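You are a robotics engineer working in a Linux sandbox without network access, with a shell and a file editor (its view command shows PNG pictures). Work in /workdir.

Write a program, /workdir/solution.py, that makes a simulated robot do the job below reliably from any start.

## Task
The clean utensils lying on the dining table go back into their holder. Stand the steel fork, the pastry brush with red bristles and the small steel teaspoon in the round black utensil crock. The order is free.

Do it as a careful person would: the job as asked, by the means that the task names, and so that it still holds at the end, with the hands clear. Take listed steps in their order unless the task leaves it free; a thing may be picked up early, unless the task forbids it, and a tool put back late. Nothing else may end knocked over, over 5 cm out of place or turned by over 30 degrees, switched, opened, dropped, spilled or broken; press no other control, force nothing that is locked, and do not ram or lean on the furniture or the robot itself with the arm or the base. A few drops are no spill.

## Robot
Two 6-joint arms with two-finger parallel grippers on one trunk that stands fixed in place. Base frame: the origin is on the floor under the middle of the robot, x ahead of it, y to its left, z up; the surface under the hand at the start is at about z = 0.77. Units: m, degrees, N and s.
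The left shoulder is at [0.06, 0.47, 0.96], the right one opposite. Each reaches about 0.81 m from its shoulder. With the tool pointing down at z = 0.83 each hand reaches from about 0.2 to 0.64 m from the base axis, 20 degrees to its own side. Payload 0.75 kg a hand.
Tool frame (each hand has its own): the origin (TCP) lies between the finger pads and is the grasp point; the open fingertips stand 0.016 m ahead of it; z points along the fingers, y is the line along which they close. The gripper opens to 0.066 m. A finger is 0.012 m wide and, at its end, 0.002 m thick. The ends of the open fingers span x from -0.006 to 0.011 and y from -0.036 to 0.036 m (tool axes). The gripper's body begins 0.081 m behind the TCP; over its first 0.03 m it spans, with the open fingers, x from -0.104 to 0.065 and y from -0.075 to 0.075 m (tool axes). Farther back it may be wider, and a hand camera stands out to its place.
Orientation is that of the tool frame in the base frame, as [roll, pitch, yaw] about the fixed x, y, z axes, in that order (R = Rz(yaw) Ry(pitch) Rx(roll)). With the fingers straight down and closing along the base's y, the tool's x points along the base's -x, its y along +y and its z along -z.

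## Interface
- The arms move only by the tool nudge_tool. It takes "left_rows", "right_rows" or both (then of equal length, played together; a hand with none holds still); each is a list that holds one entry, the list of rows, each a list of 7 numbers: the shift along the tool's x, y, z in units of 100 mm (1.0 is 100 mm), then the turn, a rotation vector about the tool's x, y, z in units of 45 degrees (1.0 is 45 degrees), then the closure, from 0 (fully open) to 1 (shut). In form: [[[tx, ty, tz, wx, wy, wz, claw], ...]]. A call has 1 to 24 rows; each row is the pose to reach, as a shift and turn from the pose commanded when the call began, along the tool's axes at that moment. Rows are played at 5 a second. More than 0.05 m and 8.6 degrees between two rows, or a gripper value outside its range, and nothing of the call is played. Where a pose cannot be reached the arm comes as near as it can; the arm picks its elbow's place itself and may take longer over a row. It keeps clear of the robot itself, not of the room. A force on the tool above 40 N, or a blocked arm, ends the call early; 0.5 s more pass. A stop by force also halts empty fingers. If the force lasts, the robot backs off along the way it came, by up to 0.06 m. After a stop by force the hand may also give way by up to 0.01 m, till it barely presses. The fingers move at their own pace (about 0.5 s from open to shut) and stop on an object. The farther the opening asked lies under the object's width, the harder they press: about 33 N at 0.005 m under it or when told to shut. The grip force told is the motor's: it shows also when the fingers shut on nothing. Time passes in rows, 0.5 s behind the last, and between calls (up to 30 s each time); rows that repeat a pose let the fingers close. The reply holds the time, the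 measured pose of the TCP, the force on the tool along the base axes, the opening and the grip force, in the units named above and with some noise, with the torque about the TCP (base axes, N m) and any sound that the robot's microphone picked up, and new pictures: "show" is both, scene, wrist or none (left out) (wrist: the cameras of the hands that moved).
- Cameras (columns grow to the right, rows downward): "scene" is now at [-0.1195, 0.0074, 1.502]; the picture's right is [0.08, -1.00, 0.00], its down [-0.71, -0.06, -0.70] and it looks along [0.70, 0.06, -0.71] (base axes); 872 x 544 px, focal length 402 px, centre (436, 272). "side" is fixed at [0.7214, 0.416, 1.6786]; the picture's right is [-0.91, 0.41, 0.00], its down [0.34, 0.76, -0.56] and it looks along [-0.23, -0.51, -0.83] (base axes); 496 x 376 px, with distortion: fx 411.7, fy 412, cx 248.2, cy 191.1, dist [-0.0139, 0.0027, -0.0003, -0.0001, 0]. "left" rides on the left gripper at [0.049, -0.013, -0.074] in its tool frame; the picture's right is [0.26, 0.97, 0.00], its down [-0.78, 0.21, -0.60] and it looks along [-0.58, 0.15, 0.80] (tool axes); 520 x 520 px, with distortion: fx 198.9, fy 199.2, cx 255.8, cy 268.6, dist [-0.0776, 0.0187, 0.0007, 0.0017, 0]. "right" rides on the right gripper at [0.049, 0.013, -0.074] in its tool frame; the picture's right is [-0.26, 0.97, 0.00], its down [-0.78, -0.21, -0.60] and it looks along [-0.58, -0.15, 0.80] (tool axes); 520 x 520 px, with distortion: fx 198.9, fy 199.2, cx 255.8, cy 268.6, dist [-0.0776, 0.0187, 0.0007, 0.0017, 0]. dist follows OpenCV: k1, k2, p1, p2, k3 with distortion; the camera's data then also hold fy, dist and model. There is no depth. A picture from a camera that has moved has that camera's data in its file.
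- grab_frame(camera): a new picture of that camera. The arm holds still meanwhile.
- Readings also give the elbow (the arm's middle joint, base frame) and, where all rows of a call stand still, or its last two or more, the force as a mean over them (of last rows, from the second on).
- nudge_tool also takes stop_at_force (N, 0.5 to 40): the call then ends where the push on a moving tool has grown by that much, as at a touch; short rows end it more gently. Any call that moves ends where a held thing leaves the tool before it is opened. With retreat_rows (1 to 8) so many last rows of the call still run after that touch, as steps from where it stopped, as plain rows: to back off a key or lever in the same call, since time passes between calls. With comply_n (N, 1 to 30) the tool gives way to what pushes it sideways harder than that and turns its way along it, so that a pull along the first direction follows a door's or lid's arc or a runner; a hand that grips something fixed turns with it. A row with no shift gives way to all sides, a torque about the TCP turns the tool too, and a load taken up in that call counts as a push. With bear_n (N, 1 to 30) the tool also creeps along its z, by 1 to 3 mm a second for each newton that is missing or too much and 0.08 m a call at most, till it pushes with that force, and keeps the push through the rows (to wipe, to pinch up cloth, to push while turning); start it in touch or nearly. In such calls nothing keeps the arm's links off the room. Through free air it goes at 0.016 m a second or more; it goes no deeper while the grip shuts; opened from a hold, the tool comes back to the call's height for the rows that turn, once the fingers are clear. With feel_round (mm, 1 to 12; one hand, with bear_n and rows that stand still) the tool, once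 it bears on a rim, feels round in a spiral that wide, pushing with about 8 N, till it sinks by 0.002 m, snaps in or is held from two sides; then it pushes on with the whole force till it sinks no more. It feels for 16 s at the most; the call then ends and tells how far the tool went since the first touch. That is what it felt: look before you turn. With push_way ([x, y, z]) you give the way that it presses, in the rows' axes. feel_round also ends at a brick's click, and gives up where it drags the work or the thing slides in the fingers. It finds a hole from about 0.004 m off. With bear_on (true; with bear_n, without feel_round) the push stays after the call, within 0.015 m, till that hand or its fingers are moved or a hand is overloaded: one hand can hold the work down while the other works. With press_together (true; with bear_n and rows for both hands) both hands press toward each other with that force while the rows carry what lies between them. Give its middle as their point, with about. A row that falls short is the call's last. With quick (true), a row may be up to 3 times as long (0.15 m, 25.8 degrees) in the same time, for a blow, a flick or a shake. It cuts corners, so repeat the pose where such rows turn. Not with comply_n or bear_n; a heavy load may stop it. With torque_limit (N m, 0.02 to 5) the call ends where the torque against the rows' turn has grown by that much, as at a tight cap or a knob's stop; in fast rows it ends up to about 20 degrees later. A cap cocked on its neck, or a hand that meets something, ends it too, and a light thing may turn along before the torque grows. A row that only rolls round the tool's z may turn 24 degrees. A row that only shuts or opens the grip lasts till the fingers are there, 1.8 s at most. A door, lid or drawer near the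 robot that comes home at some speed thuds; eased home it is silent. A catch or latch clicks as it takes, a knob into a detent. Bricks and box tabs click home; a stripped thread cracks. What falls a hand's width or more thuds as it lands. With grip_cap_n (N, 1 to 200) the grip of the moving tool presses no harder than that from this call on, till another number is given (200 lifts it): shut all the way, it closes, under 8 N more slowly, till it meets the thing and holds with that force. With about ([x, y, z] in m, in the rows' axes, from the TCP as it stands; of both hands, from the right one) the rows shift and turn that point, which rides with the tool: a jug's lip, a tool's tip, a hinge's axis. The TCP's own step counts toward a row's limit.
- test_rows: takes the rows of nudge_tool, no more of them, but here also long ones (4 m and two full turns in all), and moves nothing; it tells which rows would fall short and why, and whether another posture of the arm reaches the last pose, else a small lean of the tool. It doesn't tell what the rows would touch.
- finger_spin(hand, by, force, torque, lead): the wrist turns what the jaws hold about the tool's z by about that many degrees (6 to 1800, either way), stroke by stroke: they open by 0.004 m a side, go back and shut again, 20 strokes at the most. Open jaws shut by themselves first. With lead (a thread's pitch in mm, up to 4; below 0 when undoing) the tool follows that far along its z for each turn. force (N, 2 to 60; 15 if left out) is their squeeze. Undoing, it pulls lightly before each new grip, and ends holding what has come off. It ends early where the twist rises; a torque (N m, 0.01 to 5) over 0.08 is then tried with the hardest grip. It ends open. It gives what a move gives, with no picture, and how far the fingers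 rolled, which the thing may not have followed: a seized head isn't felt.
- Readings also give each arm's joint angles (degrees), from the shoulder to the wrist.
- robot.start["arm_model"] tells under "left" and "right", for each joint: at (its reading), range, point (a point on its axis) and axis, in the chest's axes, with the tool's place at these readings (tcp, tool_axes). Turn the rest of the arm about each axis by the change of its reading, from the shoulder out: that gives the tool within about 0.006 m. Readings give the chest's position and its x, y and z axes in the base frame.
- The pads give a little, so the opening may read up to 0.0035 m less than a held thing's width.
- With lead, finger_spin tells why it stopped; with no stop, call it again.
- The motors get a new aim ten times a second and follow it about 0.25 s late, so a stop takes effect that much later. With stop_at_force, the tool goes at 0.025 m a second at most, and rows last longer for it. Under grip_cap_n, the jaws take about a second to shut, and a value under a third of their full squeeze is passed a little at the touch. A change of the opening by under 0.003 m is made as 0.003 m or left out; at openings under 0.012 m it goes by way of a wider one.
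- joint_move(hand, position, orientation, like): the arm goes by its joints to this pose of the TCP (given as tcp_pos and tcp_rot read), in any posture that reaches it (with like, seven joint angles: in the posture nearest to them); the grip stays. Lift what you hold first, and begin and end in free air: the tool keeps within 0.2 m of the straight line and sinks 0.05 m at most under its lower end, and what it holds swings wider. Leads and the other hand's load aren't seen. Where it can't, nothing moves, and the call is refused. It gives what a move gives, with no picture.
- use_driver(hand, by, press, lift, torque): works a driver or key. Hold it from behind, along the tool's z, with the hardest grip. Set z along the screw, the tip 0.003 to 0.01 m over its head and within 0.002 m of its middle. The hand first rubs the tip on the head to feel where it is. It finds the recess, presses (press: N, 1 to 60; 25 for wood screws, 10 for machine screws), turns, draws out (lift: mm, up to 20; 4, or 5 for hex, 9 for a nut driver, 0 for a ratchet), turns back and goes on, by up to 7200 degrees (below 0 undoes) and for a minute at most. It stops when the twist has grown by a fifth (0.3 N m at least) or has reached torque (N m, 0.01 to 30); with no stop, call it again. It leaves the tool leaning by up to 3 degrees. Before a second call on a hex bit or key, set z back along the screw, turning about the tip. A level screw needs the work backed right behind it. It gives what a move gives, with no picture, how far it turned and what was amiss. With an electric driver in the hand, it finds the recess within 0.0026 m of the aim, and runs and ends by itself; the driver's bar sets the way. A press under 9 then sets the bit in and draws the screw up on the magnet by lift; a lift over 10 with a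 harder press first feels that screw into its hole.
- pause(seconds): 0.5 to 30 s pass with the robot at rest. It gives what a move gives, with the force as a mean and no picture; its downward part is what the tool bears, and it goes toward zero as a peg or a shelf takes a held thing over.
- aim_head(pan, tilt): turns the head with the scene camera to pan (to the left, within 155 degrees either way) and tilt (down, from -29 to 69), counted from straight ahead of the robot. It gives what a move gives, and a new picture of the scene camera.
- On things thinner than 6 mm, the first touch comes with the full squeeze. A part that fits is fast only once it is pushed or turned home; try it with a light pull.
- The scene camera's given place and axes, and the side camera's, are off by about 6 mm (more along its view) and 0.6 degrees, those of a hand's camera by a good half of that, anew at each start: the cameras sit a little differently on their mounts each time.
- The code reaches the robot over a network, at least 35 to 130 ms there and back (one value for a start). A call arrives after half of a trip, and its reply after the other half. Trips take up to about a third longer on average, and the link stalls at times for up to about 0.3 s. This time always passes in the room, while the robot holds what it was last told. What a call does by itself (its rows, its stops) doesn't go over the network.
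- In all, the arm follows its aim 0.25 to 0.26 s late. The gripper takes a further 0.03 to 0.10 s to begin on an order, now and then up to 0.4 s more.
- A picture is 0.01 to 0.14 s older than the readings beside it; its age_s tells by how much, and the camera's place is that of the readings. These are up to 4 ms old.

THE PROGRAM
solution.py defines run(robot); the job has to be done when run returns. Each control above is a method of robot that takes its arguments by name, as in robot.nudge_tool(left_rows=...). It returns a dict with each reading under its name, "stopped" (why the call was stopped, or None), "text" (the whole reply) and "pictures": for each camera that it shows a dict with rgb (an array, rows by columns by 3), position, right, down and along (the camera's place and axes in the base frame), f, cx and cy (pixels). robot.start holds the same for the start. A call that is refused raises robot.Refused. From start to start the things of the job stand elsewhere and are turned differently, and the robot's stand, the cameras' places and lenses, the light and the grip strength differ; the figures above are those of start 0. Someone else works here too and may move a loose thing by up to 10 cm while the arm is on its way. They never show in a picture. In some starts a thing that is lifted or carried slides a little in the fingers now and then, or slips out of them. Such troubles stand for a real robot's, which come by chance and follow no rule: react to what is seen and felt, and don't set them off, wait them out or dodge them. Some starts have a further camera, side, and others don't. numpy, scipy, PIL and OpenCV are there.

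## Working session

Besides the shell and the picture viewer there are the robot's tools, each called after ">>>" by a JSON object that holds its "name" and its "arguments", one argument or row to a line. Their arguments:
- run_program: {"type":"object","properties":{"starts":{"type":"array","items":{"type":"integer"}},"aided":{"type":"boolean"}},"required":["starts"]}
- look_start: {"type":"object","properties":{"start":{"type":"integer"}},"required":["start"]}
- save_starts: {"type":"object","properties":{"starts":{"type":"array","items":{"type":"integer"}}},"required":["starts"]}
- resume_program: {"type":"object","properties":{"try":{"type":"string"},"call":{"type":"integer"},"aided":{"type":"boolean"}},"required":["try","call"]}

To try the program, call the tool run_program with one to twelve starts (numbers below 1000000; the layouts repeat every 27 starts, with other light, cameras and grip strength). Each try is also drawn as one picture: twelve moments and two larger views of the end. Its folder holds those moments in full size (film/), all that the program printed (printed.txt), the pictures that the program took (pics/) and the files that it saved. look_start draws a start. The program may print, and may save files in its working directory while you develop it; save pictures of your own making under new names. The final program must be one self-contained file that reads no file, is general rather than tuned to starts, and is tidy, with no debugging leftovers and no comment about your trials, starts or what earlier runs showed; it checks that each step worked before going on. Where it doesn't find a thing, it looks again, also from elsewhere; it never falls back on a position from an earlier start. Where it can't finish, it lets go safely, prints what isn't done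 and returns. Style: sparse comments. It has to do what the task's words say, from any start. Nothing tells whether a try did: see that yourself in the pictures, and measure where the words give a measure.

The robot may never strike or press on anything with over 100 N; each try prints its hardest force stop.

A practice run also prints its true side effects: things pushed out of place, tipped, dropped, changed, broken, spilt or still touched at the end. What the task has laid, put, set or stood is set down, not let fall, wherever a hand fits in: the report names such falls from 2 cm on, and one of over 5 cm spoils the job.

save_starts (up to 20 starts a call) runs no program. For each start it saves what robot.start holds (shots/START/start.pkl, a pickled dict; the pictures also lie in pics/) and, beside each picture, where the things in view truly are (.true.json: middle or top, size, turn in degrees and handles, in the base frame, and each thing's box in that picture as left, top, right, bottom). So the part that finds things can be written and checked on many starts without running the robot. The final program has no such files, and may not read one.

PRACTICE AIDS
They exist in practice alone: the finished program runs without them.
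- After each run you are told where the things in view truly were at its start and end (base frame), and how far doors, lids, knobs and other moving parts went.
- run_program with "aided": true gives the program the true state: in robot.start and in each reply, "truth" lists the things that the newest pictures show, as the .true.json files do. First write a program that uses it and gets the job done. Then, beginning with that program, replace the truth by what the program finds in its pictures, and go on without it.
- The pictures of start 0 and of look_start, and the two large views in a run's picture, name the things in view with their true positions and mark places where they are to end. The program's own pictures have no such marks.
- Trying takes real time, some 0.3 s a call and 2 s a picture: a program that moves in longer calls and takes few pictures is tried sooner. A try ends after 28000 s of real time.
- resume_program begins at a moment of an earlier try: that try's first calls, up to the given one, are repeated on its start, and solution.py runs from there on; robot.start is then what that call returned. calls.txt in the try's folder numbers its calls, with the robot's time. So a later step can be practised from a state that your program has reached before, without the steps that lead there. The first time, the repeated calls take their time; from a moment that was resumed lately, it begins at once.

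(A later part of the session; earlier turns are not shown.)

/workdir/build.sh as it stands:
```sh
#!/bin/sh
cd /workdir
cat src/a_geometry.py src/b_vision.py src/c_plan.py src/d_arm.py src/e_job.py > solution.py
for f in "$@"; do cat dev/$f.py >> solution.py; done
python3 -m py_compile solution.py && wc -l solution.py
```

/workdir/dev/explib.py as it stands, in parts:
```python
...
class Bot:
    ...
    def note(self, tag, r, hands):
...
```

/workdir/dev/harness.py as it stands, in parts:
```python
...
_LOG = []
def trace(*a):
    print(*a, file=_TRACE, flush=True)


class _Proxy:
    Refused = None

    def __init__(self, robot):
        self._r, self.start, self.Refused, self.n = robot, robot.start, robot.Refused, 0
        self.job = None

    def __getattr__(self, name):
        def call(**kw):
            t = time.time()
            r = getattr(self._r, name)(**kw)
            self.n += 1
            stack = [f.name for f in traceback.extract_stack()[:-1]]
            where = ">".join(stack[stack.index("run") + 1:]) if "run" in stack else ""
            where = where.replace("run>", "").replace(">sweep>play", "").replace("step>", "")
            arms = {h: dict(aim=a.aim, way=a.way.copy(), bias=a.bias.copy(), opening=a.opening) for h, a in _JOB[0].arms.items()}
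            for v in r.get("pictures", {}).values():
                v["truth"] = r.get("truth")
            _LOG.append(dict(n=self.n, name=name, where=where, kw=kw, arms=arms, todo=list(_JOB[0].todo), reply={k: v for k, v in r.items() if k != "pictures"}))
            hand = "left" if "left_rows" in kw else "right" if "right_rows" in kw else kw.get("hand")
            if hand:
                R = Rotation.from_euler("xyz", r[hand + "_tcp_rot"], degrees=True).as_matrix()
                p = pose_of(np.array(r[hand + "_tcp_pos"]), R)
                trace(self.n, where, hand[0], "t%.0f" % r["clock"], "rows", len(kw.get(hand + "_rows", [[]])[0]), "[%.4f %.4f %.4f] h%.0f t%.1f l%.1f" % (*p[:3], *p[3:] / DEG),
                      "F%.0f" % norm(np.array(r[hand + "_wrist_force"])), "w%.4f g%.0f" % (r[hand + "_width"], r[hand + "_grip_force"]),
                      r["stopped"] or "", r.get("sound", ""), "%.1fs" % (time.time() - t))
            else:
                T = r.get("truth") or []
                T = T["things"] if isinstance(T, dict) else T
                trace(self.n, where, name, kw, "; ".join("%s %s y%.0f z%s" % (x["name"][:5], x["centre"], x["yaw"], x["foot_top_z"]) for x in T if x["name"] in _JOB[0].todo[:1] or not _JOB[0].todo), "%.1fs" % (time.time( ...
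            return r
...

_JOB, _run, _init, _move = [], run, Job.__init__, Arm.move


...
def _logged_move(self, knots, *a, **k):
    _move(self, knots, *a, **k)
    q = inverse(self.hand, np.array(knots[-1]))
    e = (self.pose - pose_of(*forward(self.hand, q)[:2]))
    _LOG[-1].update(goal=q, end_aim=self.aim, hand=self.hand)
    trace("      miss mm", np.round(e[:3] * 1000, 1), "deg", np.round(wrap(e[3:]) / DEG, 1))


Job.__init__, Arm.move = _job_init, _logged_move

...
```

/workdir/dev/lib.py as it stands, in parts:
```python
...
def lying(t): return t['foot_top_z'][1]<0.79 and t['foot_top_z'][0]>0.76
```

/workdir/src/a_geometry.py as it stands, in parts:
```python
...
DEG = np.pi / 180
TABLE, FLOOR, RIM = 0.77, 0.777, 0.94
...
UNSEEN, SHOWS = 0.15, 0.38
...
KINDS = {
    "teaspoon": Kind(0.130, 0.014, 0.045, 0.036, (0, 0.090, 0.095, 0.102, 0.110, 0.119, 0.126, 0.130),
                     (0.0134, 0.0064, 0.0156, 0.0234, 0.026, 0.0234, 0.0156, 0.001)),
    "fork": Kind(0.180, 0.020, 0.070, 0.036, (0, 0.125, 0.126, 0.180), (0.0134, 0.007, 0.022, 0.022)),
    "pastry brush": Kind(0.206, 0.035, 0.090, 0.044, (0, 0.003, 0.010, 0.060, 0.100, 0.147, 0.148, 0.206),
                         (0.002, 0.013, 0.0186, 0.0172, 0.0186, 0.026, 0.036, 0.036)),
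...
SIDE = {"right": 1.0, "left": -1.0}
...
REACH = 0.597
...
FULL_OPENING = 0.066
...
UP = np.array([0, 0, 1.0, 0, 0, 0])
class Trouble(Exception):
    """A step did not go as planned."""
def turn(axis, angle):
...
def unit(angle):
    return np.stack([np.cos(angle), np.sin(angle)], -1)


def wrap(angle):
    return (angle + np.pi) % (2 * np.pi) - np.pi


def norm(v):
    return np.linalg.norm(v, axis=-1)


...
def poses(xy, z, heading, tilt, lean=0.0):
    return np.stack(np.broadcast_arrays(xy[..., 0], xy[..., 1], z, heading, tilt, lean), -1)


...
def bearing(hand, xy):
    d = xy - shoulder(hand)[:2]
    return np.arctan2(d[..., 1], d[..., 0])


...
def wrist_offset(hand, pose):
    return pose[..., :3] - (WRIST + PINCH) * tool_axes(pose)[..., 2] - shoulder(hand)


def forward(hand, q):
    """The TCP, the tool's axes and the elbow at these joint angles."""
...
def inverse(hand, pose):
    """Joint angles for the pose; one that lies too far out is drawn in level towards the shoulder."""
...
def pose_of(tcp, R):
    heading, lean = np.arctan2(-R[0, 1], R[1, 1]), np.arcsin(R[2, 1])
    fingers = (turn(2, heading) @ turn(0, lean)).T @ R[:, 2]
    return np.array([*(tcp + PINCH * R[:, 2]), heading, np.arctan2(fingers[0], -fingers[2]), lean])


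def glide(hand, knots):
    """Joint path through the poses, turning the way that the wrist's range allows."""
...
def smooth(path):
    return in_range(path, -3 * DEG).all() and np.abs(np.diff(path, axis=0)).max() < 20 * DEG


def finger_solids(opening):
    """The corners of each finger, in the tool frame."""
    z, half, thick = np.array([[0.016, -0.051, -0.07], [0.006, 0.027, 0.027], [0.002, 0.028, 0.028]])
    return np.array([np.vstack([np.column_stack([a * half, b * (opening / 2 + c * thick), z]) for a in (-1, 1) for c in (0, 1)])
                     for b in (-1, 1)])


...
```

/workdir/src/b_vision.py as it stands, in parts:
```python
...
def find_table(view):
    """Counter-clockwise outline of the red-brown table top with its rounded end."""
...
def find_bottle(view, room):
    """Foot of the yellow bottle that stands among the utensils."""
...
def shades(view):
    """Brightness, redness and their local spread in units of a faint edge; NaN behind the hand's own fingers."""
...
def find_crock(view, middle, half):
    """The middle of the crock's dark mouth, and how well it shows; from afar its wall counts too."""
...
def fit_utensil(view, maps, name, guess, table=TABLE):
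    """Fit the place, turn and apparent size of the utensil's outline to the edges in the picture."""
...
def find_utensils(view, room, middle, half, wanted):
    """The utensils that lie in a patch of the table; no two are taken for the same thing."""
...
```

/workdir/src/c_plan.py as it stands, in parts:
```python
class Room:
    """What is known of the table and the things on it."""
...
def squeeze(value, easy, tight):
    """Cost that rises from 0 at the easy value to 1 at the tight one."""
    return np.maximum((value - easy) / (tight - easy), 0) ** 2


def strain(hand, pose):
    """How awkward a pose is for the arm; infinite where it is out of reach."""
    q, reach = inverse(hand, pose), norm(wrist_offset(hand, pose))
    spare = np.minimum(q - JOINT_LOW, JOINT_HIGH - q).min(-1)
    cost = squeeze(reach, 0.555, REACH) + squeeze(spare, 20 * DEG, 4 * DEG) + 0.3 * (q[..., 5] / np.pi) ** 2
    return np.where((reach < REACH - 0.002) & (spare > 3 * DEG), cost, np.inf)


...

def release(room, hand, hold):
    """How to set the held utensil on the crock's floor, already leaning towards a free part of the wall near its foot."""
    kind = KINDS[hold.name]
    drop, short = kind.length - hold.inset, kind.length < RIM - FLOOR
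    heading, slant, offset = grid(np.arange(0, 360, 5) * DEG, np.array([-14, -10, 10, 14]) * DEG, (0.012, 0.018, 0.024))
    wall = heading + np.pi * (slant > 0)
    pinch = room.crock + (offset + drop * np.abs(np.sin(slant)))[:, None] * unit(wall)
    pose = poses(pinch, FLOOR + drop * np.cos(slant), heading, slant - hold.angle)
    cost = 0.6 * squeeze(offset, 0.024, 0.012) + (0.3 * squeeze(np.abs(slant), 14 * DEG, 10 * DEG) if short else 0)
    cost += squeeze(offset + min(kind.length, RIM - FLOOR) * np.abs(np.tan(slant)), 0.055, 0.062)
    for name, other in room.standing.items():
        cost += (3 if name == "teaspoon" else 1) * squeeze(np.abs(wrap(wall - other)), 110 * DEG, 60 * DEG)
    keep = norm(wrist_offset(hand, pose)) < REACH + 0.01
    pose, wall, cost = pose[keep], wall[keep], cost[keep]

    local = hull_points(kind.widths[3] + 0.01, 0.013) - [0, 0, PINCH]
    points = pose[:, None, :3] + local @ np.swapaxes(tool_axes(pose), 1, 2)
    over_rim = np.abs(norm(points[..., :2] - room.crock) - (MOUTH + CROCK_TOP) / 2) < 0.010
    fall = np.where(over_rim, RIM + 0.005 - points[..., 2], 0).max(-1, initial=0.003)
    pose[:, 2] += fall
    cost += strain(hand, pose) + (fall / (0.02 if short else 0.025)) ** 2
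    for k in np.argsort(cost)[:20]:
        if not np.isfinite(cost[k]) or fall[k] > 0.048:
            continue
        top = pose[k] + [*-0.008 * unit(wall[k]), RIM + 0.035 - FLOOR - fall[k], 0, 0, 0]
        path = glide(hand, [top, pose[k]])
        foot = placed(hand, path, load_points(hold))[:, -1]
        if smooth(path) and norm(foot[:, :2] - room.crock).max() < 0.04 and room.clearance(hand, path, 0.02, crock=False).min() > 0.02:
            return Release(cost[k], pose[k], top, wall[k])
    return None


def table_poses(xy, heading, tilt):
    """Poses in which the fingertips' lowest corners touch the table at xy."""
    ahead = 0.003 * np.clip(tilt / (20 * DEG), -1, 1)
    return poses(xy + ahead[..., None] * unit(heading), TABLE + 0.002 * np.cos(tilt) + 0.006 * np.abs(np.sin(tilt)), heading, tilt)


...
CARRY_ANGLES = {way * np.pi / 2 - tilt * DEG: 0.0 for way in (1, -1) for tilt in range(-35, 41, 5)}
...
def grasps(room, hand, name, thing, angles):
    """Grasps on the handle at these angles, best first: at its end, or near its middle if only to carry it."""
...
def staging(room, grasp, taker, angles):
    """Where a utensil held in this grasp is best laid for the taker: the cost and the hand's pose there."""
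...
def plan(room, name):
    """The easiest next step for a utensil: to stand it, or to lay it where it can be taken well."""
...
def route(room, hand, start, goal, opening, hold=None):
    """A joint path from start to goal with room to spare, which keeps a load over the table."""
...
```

```bash
cd /workdir; cat > src/d_arm.py <<'E'


class Arm:
    """One soft-jointed arm; its aim is led ahead of the wanted path by the joints' sag and friction."""

    def __init__(self, robot, hand):
        self.robot, self.hand = robot, hand
        self.opening, self.way, self.bias = FULL_OPENING, np.zeros(6), np.zeros((3, 6))
        self.read(robot.start)
        self.aim = self.q

    def read(self, reply):
        self.q = np.delete(reply[self.hand + "_joint angles"], 2) * DEG
        self.tcp = np.array(reply[self.hand + "_tcp_pos"])
        self.axes = Rotation.from_euler("xyz", reply[self.hand + "_tcp_rot"], degrees=True).as_matrix()
        self.pose, self.width = pose_of(self.tcp, self.axes), reply[self.hand + "_width"]

    def look(self):
        view = self.robot.grab_frame(camera=self.hand)["pictures"][self.hand]
        return dict(view, fingers=self.tcp + finger_solids(self.width) @ self.axes.T)

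    def lag(self, q):
        lever = np.sin(q[1] + 0.2) + np.sin(q[1] + q[2])
        sag = np.array([0, 0.93 * lever, 0.2, 0, 0.1, 0])
        friction = np.array([0.13, 0.1 + 0.6 * lever, 0.45, 0.12, 0.25, 0.15])
        return (sag - self.way * friction) * DEG + self.bias[self.way.astype(int), np.arange(6)]

    def play(self, aims, **options):
        """Play joint aims as rows; False if the force reading stopped them."""
        (tcp0, R0, _), (tcp, R, _) = forward(self.hand, self.aim), forward(self.hand, np.array(aims))
        closure = np.full(len(aims), 1 - self.opening / FULL_OPENING)
        rows = np.column_stack([(tcp - tcp0) @ R0 / 0.1, Rotation.from_matrix(R0.T @ R).as_rotvec() / (45 * DEG), closure])
        reply = self.robot.nudge_tool(**{self.hand + "_rows": [rows.tolist()]}, **options)
        self.read(reply)
        self.aim = self.q if reply["stopped"] else aims[-1]
        if reply["stopped"] and "force" not in reply["stopped"]:
            raise Trouble(reply["stopped"])
        return not reply["stopped"]

    def sweep(self, aims, pace):
        """Play joint aims so that each call starts and ends gently."""
        aims = np.array([self.aim, *aims])
        tcp, R, _ = forward(self.hand, aims)
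        turned = Rotation.from_matrix(np.swapaxes(R[:-1], 1, 2) @ R[1:]).magnitude()
        turned = np.maximum(turned, np.abs(np.diff(aims, axis=0)).max(1) / 1.5)
        marks = np.append(0, np.cumsum(np.maximum(norm(np.diff(tcp, axis=0)) / 0.045, turned / (8 * DEG)))) / pace
        bounds = np.linspace(0, marks[-1], int(marks[-1] / 14) + 2)
        for a, b in zip(bounds, bounds[1:]):
            ease = (1 - np.cos(np.linspace(0, np.pi, int(1.6 * (b - a)) + 3)[1:])) / 2
            if not self.play(np.column_stack([np.interp(a + (b - a) * ease, marks, joint) for joint in aims.T])):
                return False
        return True

    def follow(self, path, pace=1.0, learn=True):
        """Follow a joint path through free air. Near full reach, friction alone can trip the force limit."""
        for _ in range(4):
            path = path + np.linspace(1, 0, len(path))[:, None] * (self.q - path[0])
            aims, mark, travel = [], self.q, np.zeros(6)
            for q in path[1:]:
                moved = np.abs(q - mark) > 0.12 * DEG
                way = np.where(moved, np.sign(q - mark), self.way)
                travel = travel * (way == self.way) + moved * np.abs(q - mark)
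                self.way, mark = way, np.where(moved, q, mark)
                aims.append(q - self.lag(q))
            if self.sweep(aims, pace):
                break
            path, pace = path[norm(path[:-1] - self.q).argmin():], 0.6 * pace
        else:
            raise Trouble("the arm is held up")
        if learn:
            miss = np.clip(self.q - path[-1], -DEG, DEG) * (travel > 0.3 * DEG)
            self.bias += 0.3 * miss
            self.bias[self.way.astype(int), np.arange(6)] += 0.3 * miss

    def move(self, knots, pace=1.0, learn=True):
        path = glide(self.hand, [self.pose, *knots])
        if not smooth(path):
            raise Trouble("the wrist cannot follow that way")
        self.follow(path, pace, learn)

    def settle(self, goal, tolerance=0.003):
        goal = pose_of(*forward(self.hand, inverse(self.hand, goal))[:2])
        for _ in range(2):
            if norm(self.pose[:2] - goal[:2]) > tolerance or abs(self.pose[2] - goal[2]) > 2 * tolerance:
                self.move([goal], 0.3)

    def grip(self, opening):
        self.opening = opening
        if not (self.play([self.aim] * 3) or self.play([self.aim] * 3)):
            raise Trouble("the fingers are held up")

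    def touch_down(self, goal):
        """Sink until the table stops the fingertips, then take the push off."""
        self.move([goal + 0.003 * UP], 0.2, False)
        for depth in np.arange(0.001, 0.026, 0.004):
            height, aim = self.pose[2], inverse(self.hand, goal - depth * UP)
            if not self.sweep([aim - self.lag(aim)], 0.1) and self.pose[2] < goal[2] + 0.012:
                return
            if height - self.pose[2] < 0.0012 and self.pose[2] > goal[2] - depth + 0.001:
                break
        else:
            raise Trouble("no table under the fingertips")
        self.sweep([inverse(self.hand, self.pose + 0.002 * UP)], 0.3)

    def rest_at(self, pose):
        """A joint move, which also fixes the pose that the robot counts its rows from."""
        q = inverse(self.hand, pose)
        tcp, R, _ = forward(self.hand, q)
        angles = Rotation.from_matrix(R).as_euler("xyz", degrees=True)
        self.read(self.robot.joint_move(hand=self.hand, position=tcp.tolist(), orientation=angles.tolist(),
                                        like=np.insert(q / DEG, 2, 0).tolist()))
        self.aim, self.way = q, np.zeros(6)
        self.bias -= self.bias[1:].mean(0) / 2
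E
cat > src/e_job.py <<'E'


class Job:
    def __init__(self, robot):
        self.robot = robot
        self.arms = {hand: Arm(robot, hand) for hand in SIDE}
        self.todo = list(KINDS)
        self.room = None

    def travel(self, arm, goal, hold=None, pace=1.0):
        arm.follow(route(self.room, arm.hand, arm.pose, goal, max(arm.opening, arm.width), hold), pace)

    def park(self, arm):
        pose = np.array([0.27, -0.45 * SIDE[arm.hand], 1.12, 0, 0, 0])
        if norm(arm.pose[:3] - pose[:3]) > 0.02:
            if self.room:
                self.travel(arm, pose)
            arm.rest_at(pose)

    def survey(self):
        for arm in self.arms.values():
            self.park(arm)
        self.view = view = self.robot.aim_head(pan=0, tilt=47)["pictures"]["scene"]
        self.room = room = self.room or Room(find_table(view))
        room.crock, room.bottle = find_crock(view, (0.62, 0), (0.28, 0.56))[0][:2], find_bottle(view, room)
        room.lying = find_utensils(view, room, (0.55, room.outline[:, 1].mean()), 0.5, self.todo)
        self.todo = [name for name in KINDS if name in self.todo or name in room.lying]
        note("survey", room.crock, room.lying)

    def refit(self, grasp, angles, seen):
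        """The grasp on the utensil as it is now seen that is most like this one."""
        name = grasp.hold.name
        if seen is None:
            raise Trouble(f"the {name} is not where it was")
        self.room.lying[name] = seen
        options = grasps(self.room, grasp.hand, name, seen, angles)
        if not options:
            raise Trouble(f"the {name} cannot be taken as planned")
        best = min(options, key=lambda g: g.cost + np.abs(wrap(g.pose[3:] - grasp.pose[3:])).sum() / (8 * DEG) + norm(g.pose[:2] - grasp.pose[:2]) / 0.03)
        if np.abs(wrap(best.pose[3:] - grasp.pose[3:])).max() > 25 * DEG or best.cost > grasp.cost + 4:
            raise Trouble(f"the {name} lies otherwise than planned for")
        note("refit", seen, best)
        return best

    def look_closely(self, arm, name, table=TABLE):
        view, known = arm.look(), self.room.lying[name]
        maps = shades(view)
        fits = [fit_utensil(view, maps, name, [*known.middle + turn(2, known.yaw)[:2, :2] @ shift, known.yaw], table)
                for shift in ((0, 0), (0, 0.005), (0, -0.005), (0.012, 0), (-0.012, 0))]
        best = max(fits, key=lambda fit: fit.score)
        note("closely", best)
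        return best if best.score > SHOWS - 0.05 else None

    def pick(self, grasp, angles):
        """Take the utensil, aiming with the hand's camera; returns how it is held."""
        arm, room, name = self.arms[grasp.hand], self.room, grasp.hold.name
        kind = KINDS[name]
        arm.opening = FULL_OPENING
        self.travel(arm, grasp.pose + 0.09 * UP)
        grasp = self.refit(grasp, angles, find_utensils(arm.look(), room, room.lying[name].middle, 0.07, self.todo).get(name))
        room.failed.append(grasp.pose)
        arm.opening = kind.opening
        arm.move([grasp.pose + 0.07 * UP, grasp.pose + 0.03 * UP], 0.4)
        grasp = self.refit(grasp, angles, self.look_closely(arm, name))
        goal, hold = grasp.pose, grasp.hold
        along = np.sign(hold.angle) * unit(goal[3])
        for _ in range(3):
            arm.settle(goal + 0.018 * UP)
            arm.touch_down(goal)
            seen = self.look_closely(arm, name, TABLE + min(arm.pose[2] - goal[2], 0.005))
            if seen is None:
                break
            room.lying[name] = seen
            spot = seen.middle + (grasp.hold.inset - kind.length / 2) * unit(seen.yaw)
            goal = table_poses(spot, goal[3], goal[4])
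            ahead, aside = (arm.pose[:2] - goal[:2]) @ turn(2, seen.yaw)[:2, :2]
            hold = hold._replace(inset=grasp.hold.inset + ahead)
            note("touch", ahead, aside, arm.pose[2] - goal[2])
            if abs(aside) < 0.007 and abs(ahead) < 0.35 * grasp.hold.inset:
                break
            arm.move([arm.pose + 0.018 * UP], 0.3, False)
        else:
            raise Trouble(f"the fingers do not come down beside the {name}")
        arm.grip(0)
        self.check_held(arm, name)
        hold = hold._replace(angle=np.sign(hold.angle) * np.pi / 2 - arm.pose[4])
        arm.move([arm.pose + 0.04 * UP], 0.4, False)
        self.check_held(arm, name)
        room.failed.pop()
        return grasp._replace(hold=hold)

    def check_held(self, arm, name):
        if arm.width < 0.003:
            raise Trouble(f"the {name} is not in the fingers")

    def relay(self, step):
        grasp = self.pick(step.grasp, CARRY_ANGLES)
        arm = self.arms[grasp.hand]
        goal = staging(self.room, grasp, step.taker, step.angles)[1]
        if goal is None:
            goal = grasp.pose
        self.travel(arm, goal + 0.04 * UP, grasp.hold, 0.6)
        self.check_held(arm, grasp.hold.name)
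        arm.touch_down(goal)
        arm.grip(KINDS[grasp.hold.name].opening)
        arm.move([arm.pose + 0.06 * UP], 0.5)

    def aim_at_crock(self, arm, hold):
        room = self.room
        mouth, score = find_crock(arm.look(), room.crock, (0.05, 0.05))
        note("crock", mouth, score)
        if score > 0.3:
            room.crock = mouth[:2]
        found = release(room, arm.hand, hold, self.near)
        if not found:
            raise Trouble("no way into the crock")
        self.near = found.pose
        note("release", found, hold)
        return found

    def stand(self, step):
        hold = self.pick(step.grasp, step.angles).hold
        arm, room = self.arms[step.grasp.hand], self.room
        way = release(room, arm.hand, hold)
        self.near = way.pose
        self.travel(arm, way.top, hold, 0.7)
        self.check_held(arm, hold.name)
        self.robot.grab_frame(camera="scene")
        way = self.aim_at_crock(arm, hold)
        arm.move([way.top, 0.35 * way.top + 0.65 * way.pose], 0.4)
        way = self.aim_at_crock(arm, hold)
        arm.move([way.pose + 0.02 * UP], 0.3)
        arm.settle(way.pose + 0.02 * UP)
        arm.move([way.pose], 0.15, False)
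        self.check_held(arm, hold.name)
        arm.look()
        arm.grip(arm.width + 0.011)
        self.todo.remove(hold.name)
        room.standing[hold.name] = way.wall
        arm.move([0.3 * way.pose + 0.7 * way.top], 0.4, False)
        arm.look()

    def step(self):
        for name in self.todo:
            if name in self.room.lying and (step := plan(self.room, name)):
                note("plan", step.cost, step.grasp, step.taker)
                return self.relay(step) if step.taker else self.stand(step)
        raise Trouble("nothing can be done")

    def recover(self):
        for arm in self.arms.values():
            if arm.opening < FULL_OPENING and arm.pose[2] < 0.85:
                arm.grip(max(arm.opening, 0.03))
                arm.move([arm.pose + 0.05 * UP], 0.5)


def run(robot):
    job = Job(robot)
    for _ in range(12):
        job.survey()
        if not job.todo or not job.room.lying:
            break
        try:
            job.step()
        except Trouble as trouble:
            print(job.todo[:1], str(trouble)[:70])
            job.recover()
    print("left:", job.todo)
E
python3 - <<'E'
s=open('/workdir/src/c_plan.py').read()
s=s.replace("def release(room, hand, hold):","def release(room, hand, hold, like=None):")
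s=s.replace('''    keep = norm(wrist_offset(hand, pose)) < REACH + 0.01
''','''    cost += 0.5 * squeeze(np.abs(pose[:, 4]), 60 * DEG, 85 * DEG)
    if like is not None:
        cost += (wrap(heading - like[3]) / (12 * DEG)) ** 2
    keep = norm(wrist_offset(hand, pose)) < REACH + 0.01
''')
s=s.replace("+ 0.3 * (q[..., 5] / np.pi) ** 2","+ 0.3 * (q[..., 5] / np.pi) ** 2 + squeeze(np.abs(q[..., 3]), 90 * DEG, 150 * DEG)")
s=s.replace('''        path = glide(hand, [top, pose[k]])
''','''        path = glide(hand, [top, pose[k]])
''')
s=s.replace("pose = poses(pinch, FLOOR + drop * np.cos(slant), heading, slant - hold.angle)","outward = bearing(hand, room.crock)\n    pose = poses(pinch, FLOOR + drop * np.cos(slant), outward + wrap(heading - outward), slant - hold.angle)")
open('/workdir/src/c_plan.py','w').write(s)
s=open('/workdir/dev/harness.py').read()
s=s.replace("Arm.move\n","Arm.follow\n").replace("Job.__init__, Arm.move =","Job.__init__, Arm.follow =").replace("q = inverse(self.hand, np.array(knots[-1]))","q = knots[-1]")
s=s.replace('''class _Proxy:''','''def note(what, *a):
    _LOG[-1].setdefault("notes", []).append((what, *[tuple(x) if isinstance(x, tuple) and what != "x" and 0 else repr(x) for x in a]))
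    def f(x):
        if isinstance(x, dict): return "{" + " ".join(k[:2] + f(v) for k, v in x.items()) + "}"
        if isinstance(x, Lying): return "(%.3f %.3f y%.0f s%.2f)" % (*x.middle, wrap(x.yaw) / DEG, x.score)
        if isinstance(x, Hold): return "%s in%.1f b%.0f" % (x.name[:2], x.inset * 1000, x.angle / DEG)
        if isinstance(x, Grasp): return "%s c%.1f %s %s" % (x.hand[0], x.cost, f(x.pose), f(x.hold))
        if isinstance(x, Release): return "c%.1f %s w%.0f" % (x.cost, f(x.pose), wrap(x.wall) / DEG)
        if isinstance(x, np.ndarray) and len(x) == 6: return "[%.4f %.4f %.4f h%.0f t%.0f]" % (*x[:3], *wrap(x[3:5]) / DEG)
        if isinstance(x, np.ndarray): return str(np.round(x, 4))
        if isinstance(x, (float, np.floating)): return "%.4f" % x
        return str(x)
    _LOG[-1].setdefault("data", {})[what] = [_plain(x) for x in a]
    trace("#", what, *map(f, a))


def _plain(x):
    if isinstance(x, tuple) and hasattr(x, "_fields"): return {k: _plain(v) for k, v in x._asdict().items()}
    if isinstance(x, dict): return {k: _plain(v) for k, v in x.items()}
    return x


class _Proxy:''')
s=s.replace('''    _LOG[-1].setdefault("notes", []).append((what, *[tuple(x) if isinstance(x, tuple) and what != "x" and 0 else repr(x) for x in a]))\n''','')
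s=s.replace('.replace(">sweep>play", "")','.replace(">sweep>play", "").replace(">_logged_move>follow", "").replace(">play", "")')
s=s.replace('''"; ".join("%s %s y%.0f z%s" % (x["name"][:5], x["centre"], x["yaw"], x["foot_top_z"]) for x in T if x["name"] in _JOB[0].todo[:1] or not _JOB[0].todo)''','''"; ".join("%s %s y%.0f z%s" % (x["name"][:2], x["centre"], x["yaw"], x["foot_top_z"]) for x in T if x["name"] in _JOB[0].todo[:1] or (x["name"] in KINDS and x["centre"][2] > 0.79))''')
open('/workdir/dev/harness.py','w').write(s)
E
cat > dev/tr.sh <<'E'
#!/bin/sh
# usage: tr.sh run from to
awk -v a=$2 -v b=$3 '/^[0-9]/{n=$1} n>=a&&n<=b' /workdir/runs/$1/trace.txt | sed -e 's/grab_frame {.camera.: .\(.\)[a-z]*.}/pic-\1/; s/aim_head {[^}]*}//; s/; the commanded pose.*//; s/ *[0-9.]*s$//; s/(the readings.*//; s/rows /r/; s/^\([0-9]*\) \(stand\|relay\|survey\)>\(pick>\)\?/\1 /' | awk '/^ /{printf " miss%s", substr($0,14); next} {printf "\n%s", $0} END{print ""}' | sed -e 's/deg.*//; s/  */ /g' | cut -c1-210
E
./build.sh harness
```

```text
1023 solution.py
```

>>> {"name": "run_program", "arguments": {
  "starts": [135,136,138,145],
  "aided": true
}}

```text
start 135: the program ran to its end; ended at 216 s after 97 calls; force stops 0; side effects: none; picture: runs/014_start135/film.png
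truly, at the start (base frame, m): teaspoon middle [0.548, 0.199, 0.772], turned 177.0 degrees; utensil crock middle [0.749, -0.179, 0.855], turned 138.0 degrees; pastry brush middle [0.493, 0.031, 0.776], turned 8.0 degrees; fork middle [0.585, -0.17, 0.772], turned -93.0 degrees
truly, at the end (base frame, m): teaspoon middle [0.548, 0.199, 0.772], turned 177.0 degrees; utensil crock middle [0.749, -0.179, 0.855], turned 138.0 degrees; pastry brush middle [0.705, -0.186, 0.874], turned -5.0 degrees; fork middle [0.711, -0.217, 0.863], turned 51.0 degrees
['teaspoon'] nothing can be done
['teaspoon'] nothing can be done
['teaspoon'] nothing can be done
['teaspoon'] nothing can be done
['teaspoon'] nothing can be done
['teaspoon'] nothing can be done
['teaspoon'] nothing can be done
['teaspoon'] nothing can be done
['teaspoon'] nothing can be done
left: ['teaspoon']

start 136: the program ran to its end; ended at 503 s after 248 calls; force stops 0; side effects: none; picture: runs/014_start136/film.png
truly, at the start (base frame, m): teaspoon middle [0.563, 0.194, 0.772], turned 0.0 degrees; utensil crock middle [0.695, -0.258, 0.855], turned 123.0 degrees; pastry brush middle [0.618, 0.058, 0.776], turned -180.0 degrees; fork middle [0.458, -0.103, 0.772], turned 177.0 degrees
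truly, at the end (base frame, m): teaspoon middle [0.74, -0.243, 0.837], turned -128.0 degrees; utensil crock middle [0.695, -0.258, 0.855], turned 123.0 degrees; pastry brush middle [0.684, -0.286, 0.87], turned 66.0 degrees; fork middle [0.648, -0.23, 0.864], turned -15.0 degrees
['teaspoon'] stopped in row 17 (right hand): the held thing left the tool; the comm
['teaspoon'] the teaspoon is not where it was
['teaspoon'] the teaspoon is not where it was
['teaspoon'] stopped in row 8 (left hand): the held thing left the tool; the comman
['pastry brush'] stopped in row 8 (right hand): the held thing left the tool; the comma
left: []

start 138: the program ran to its end; ended at 359 s after 185 calls; force stops 0; side effects: none; picture: runs/014_start138/film.png
truly, at the start (base frame, m): teaspoon middle [0.576, 0.291, 0.772], turned -2.0 degrees; utensil crock middle [0.647, -0.264, 0.855], turned 171.0 degrees; pastry brush middle [0.488, 0.145, 0.776], turned -37.0 degrees; fork middle [0.617, -0.044, 0.772], turned -154.0 degrees
truly, at the end (base frame, m): teaspoon middle [0.651, -0.226, 0.835], turned -114.0 degrees; utensil crock middle [0.647, -0.264, 0.855], turned 171.0 degrees; pastry brush middle [0.62, -0.297, 0.874], turned 50.0 degrees; fork middle [0.69, -0.301, 0.864], turned 144.0 degrees
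['teaspoon'] the teaspoon is not where it was
['fork'] stopped in row 13 (right hand): the held thing left the tool; the comm
left: []

start 145: the program ran to its end; ended at 349 s after 181 calls; force stops 0; side effects: none; picture: runs/014_start145/film.png
truly, at the start (base frame, m): teaspoon middle [0.479, 0.272, 0.772], turned 56.0 degrees; utensil crock middle [0.529, -0.232, 0.855], turned -11.0 degrees; pastry brush middle [0.558, 0.084, 0.776], turned 64.0 degrees; fork middle [0.437, -0.064, 0.772], turned 10.0 degrees
truly, at the end (base frame, m): teaspoon middle [0.558, -0.27, 0.838], turned 128.0 degrees; utensil crock middle [0.529, -0.232, 0.855], turned -12.0 degrees; pastry brush middle [0.49, -0.22, 0.873], turned -7.0 degrees; fork middle [0.553, -0.18, 0.864], turned -126.0 degrees
['fork'] stopped in row 11 (right hand): the held thing left the tool; the comm
['fork'] the fork is not in the fingers
['fork'] the fork is not in the fingers
left: []
```

```bash
cd /workdir && wc -l src/*.py dev/* && cat build.sh && cat src/a_geometry.py
```

```text
  182 src/a_geometry.py
  242 src/b_vision.py
  228 src/c_plan.py
  113 src/d_arm.py
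  168 src/e_job.py
   14 dev/aided.py
   25 dev/cam.py
   26 dev/data.py
   43 dev/e1.py
   13 dev/e2.py
   29 dev/e3.py
   12 dev/e4.py
   32 dev/e5.py
   12 dev/e6.py
   78 dev/explib.py
   93 dev/explib2.py
   90 dev/harness.py
   19 dev/hist.py
   56 dev/kin.py
   18 dev/lib.py
   60 dev/rooms.pkl
    3 dev/tr.sh
   12 dev/x1.py
 1568 total
#!/bin/sh
cd /workdir
cat src/a_geometry.py src/b_vision.py src/c_plan.py src/d_arm.py src/e_job.py > solution.py
for f in "$@"; do cat dev/$f.py >> solution.py; done
python3 -m py_compile solution.py && wc -l solution.py
"""Stand the teaspoon, the fork and the pastry brush in the utensil crock.

A pose is [x, y, z, heading, tilt, lean]: the pinch point between the fingertips, the bearing of
the plane between the jaws, the fingers' forward tilt in that plane and the plane's sideways lean.
"""
import itertools
from collections import namedtuple

import cv2
import numpy as np
from scipy import ndimage, optimize
from scipy.spatial.transform import Rotation

DEG = np.pi / 180
TABLE, FLOOR, RIM = 0.77, 0.777, 0.94
CROCK_TOP, CROCK_BASE, MOUTH = 0.075, 0.068, 0.070
BOTTLE_RADIUS, BOTTLE_TOP = 0.028, TABLE + 0.10
EDGE_FACE = 0.015

UNSEEN, SHOWS = 0.15, 0.38

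# inset and balance: from the handle's end to the grips for standing it and for a level carry.
Kind = namedtuple("Kind", "length inset balance opening stations widths")
KINDS = {
    "teaspoon": Kind(0.130, 0.014, 0.045, 0.036, (0, 0.090, 0.095, 0.102, 0.110, 0.119, 0.126, 0.130),
                     (0.0134, 0.0064, 0.0156, 0.0234, 0.026, 0.0234, 0.0156, 0.001)),
    "fork": Kind(0.180, 0.020, 0.070, 0.036, (0, 0.125, 0.126, 0.180), (0.0134, 0.007, 0.022, 0.022)),
    "pastry brush": Kind(0.206, 0.035, 0.090, 0.044, (0, 0.003, 0.010, 0.060, 0.100, 0.147, 0.148, 0.206),
                         (0.002, 0.013, 0.0186, 0.0172, 0.0186, 0.026, 0.036, 0.036)),
}

SIDE = {"right": 1.0, "left": -1.0}
UPPER, FORE, WRIST, PINCH = np.array([0.06, 0.0, 0.30]), 0.30, 0.20, 0.014
REACH = 0.597
JOINT_LOW = np.array([-170, -100, 5, -165, 14, -168]) * DEG
JOINT_HIGH = np.array([170, 100, 170, 165, 122, 168]) * DEG
FULL_OPENING = 0.066
GRIPPER_BLOCKS = [((-0.03, -0.075, -0.111), (0.03, 0.075, -0.08)), ((0.038, -0.026, -0.09), (0.065, 0.026, -0.066)),
                  ((-0.11, -0.025, -0.137), (-0.06, 0.025, -0.088)), ((-0.04, -0.035, -0.23), (0.04, 0.035, -0.11))]
UP = np.array([0, 0, 1.0, 0, 0, 0])


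class Trouble(Exception):
    """A step did not go as planned."""


def turn(axis, angle):
    i, j = (axis + 1) % 3, (axis + 2) % 3
    R = np.zeros(np.shape(angle) + (3, 3))
    R[..., axis, axis] = 1
    R[..., i, i] = R[..., j, j] = np.cos(angle)
    R[..., j, i], R[..., i, j] = np.sin(angle), -np.sin(angle)
    return R


def unit(angle):
    return np.stack([np.cos(angle), np.sin(angle)], -1)


def wrap(angle):
    return (angle + np.pi) % (2 * np.pi) - np.pi


def norm(v):
    return np.linalg.norm(v, axis=-1)


def grid(*axes):
    return [a.ravel() for a in np.meshgrid(*axes, indexing="ij")]


def poses(xy, z, heading, tilt, lean=0.0):
    return np.stack(np.broadcast_arrays(xy[..., 0], xy[..., 1], z, heading, tilt, lean), -1)


def shoulder(hand):
    return np.array([0.06, -0.47 * SIDE[hand], 0.96])


def bearing(hand, xy):
    d = xy - shoulder(hand)[:2]
    return np.arctan2(d[..., 1], d[..., 0])


def tool_axes(pose):
    return turn(2, pose[..., 3]) @ turn(0, pose[..., 5]) @ turn(1, np.pi - pose[..., 4])


def wrist_offset(hand, pose):
    return pose[..., :3] - (WRIST + PINCH) * tool_axes(pose)[..., 2] - shoulder(hand)


def forward(hand, q):
    """The TCP, the tool's axes and the elbow at these joint angles."""
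    s = SIDE[hand]
    upper = turn(2, s * q[..., 0]) @ turn(1, q[..., 1])
    fore = upper @ turn(1, q[..., 2])
    R = fore @ turn(2, s * q[..., 3]) @ turn(1, q[..., 4]) @ turn(2, s * q[..., 5])
    elbow = shoulder(hand) + upper @ UPPER
    return elbow + FORE * fore[..., 2] + WRIST * R[..., 2], R, elbow


def inverse(hand, pose):
    """Joint angles for the pose; one that lies too far out is drawn in level towards the shoulder."""
    s, w, upper = SIDE[hand], wrist_offset(hand, pose), norm(UPPER)
    out = np.minimum(norm(w[..., :2]), np.sqrt(np.maximum(REACH ** 2 - w[..., 2] ** 2, 0.01)))
    bend = np.arccos(np.clip((out ** 2 + w[..., 2] ** 2 - upper ** 2 - FORE ** 2) / (2 * upper * FORE), -1, 1))
    waist = np.arctan2(w[..., 1], w[..., 0])
    slope = np.arctan2(out, w[..., 2]) - np.arctan2(FORE * np.sin(bend), upper + FORE * np.cos(bend))
    lift = slope - np.arctan2(UPPER[0], UPPER[2])
    M = np.swapaxes(turn(2, waist) @ turn(1, slope + bend), -1, -2) @ tool_axes(pose)
    return np.stack([s * waist, lift, slope + bend - lift, s * np.arctan2(M[..., 1, 2], M[..., 0, 2]),
                     np.arccos(np.clip(M[..., 2, 2], -1, 1)), s * np.arctan2(M[..., 2, 1], -M[..., 2, 0])], -1)


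def in_range(q, margin=0.0):
    return np.all((q > JOINT_LOW + margin) & (q < JOINT_HIGH - margin), -1)


def reachable(hand, pose, spare=0.0):
    return (norm(wrist_offset(hand, pose)) <= REACH - spare) & in_range(inverse(hand, pose), 4 * DEG)


def pose_of(tcp, R):
    heading, lean = np.arctan2(-R[0, 1], R[1, 1]), np.arcsin(R[2, 1])
    fingers = (turn(2, heading) @ turn(0, lean)).T @ R[:, 2]
    return np.array([*(tcp + PINCH * R[:, 2]), heading, np.arctan2(fingers[0], -fingers[2]), lean])


def glide(hand, knots):
    """Joint path through the poses, turning the way that the wrist's range allows."""
    knots = np.array(knots)
    outward = bearing(hand, knots[:, :2])
    knots[:, 3] = outward + wrap(knots[:, 3] - outward)
    steps = np.abs(np.diff(knots, axis=0)) / [0.01, 0.01, 0.01, 3 * DEG, 3 * DEG, 3 * DEG]
    legs = [np.linspace(a, b, int(n) + 3)[1:] for a, b, n in zip(knots, knots[1:], steps.max(1))]
    return inverse(hand, np.vstack([knots[:1], *legs]))


def swing(start, goal):
    """Joint path that is straight in the joints."""
    return np.linspace(start, goal, int(np.abs(goal - start).max() / (3 * DEG)) + 3)


def smooth(path):
    return in_range(path, -3 * DEG).all() and np.abs(np.diff(path, axis=0)).max() < 20 * DEG


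def finger_solids(opening):
    """The corners of each finger, in the tool frame."""
    z, half, thick = np.array([[0.016, -0.051, -0.07], [0.006, 0.027, 0.027], [0.002, 0.028, 0.028]])
    return np.array([np.vstack([np.column_stack([a * half, b * (opening / 2 + c * thick), z]) for a in (-1, 1) for c in (0, 1)])
                     for b in (-1, 1)])


def hull_points(opening, spacing):
    """Points on the fingers and the gripper's body, in the tool frame."""
    corners = finger_solids(opening).reshape(8, 3, 3)
    parts = [np.linspace(corners[:, 0], corners[:, 1], int(0.15 / spacing)).reshape(-1, 3), corners[:, 2]]
    for low, high in GRIPPER_BLOCKS:
        parts.append(np.column_stack(grid(*[np.linspace(a, b, int((b - a) / spacing) + 2) for a, b in zip(low, high)])))
    return np.vstack(parts)


# inset: from the handle's end to the pinch; angle: from the fingers' direction forward to the head.
Hold = namedtuple("Hold", "name inset angle")


def load_points(hold):
    """Points along the held utensil up to its head, in the tool frame."""
    s = np.linspace(0, KINDS[hold.name].length, 8) - hold.inset
    return [0, 0, PINCH] + s[:, None] * [-np.sin(hold.angle), 0, np.cos(hold.angle)]


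def placed(hand, q, points):
    tcp, R, _ = forward(hand, q)
    return tcp[..., None, :] + points @ np.swapaxes(R, -1, -2)


def gap_to_cylinder(points, centre, radius, top):
    side, above = norm(points[..., :2] - centre) - radius, points[..., 2] - top
    return np.where((side > 0) & (above > 0), np.hypot(side, above), np.maximum(side, above))
```

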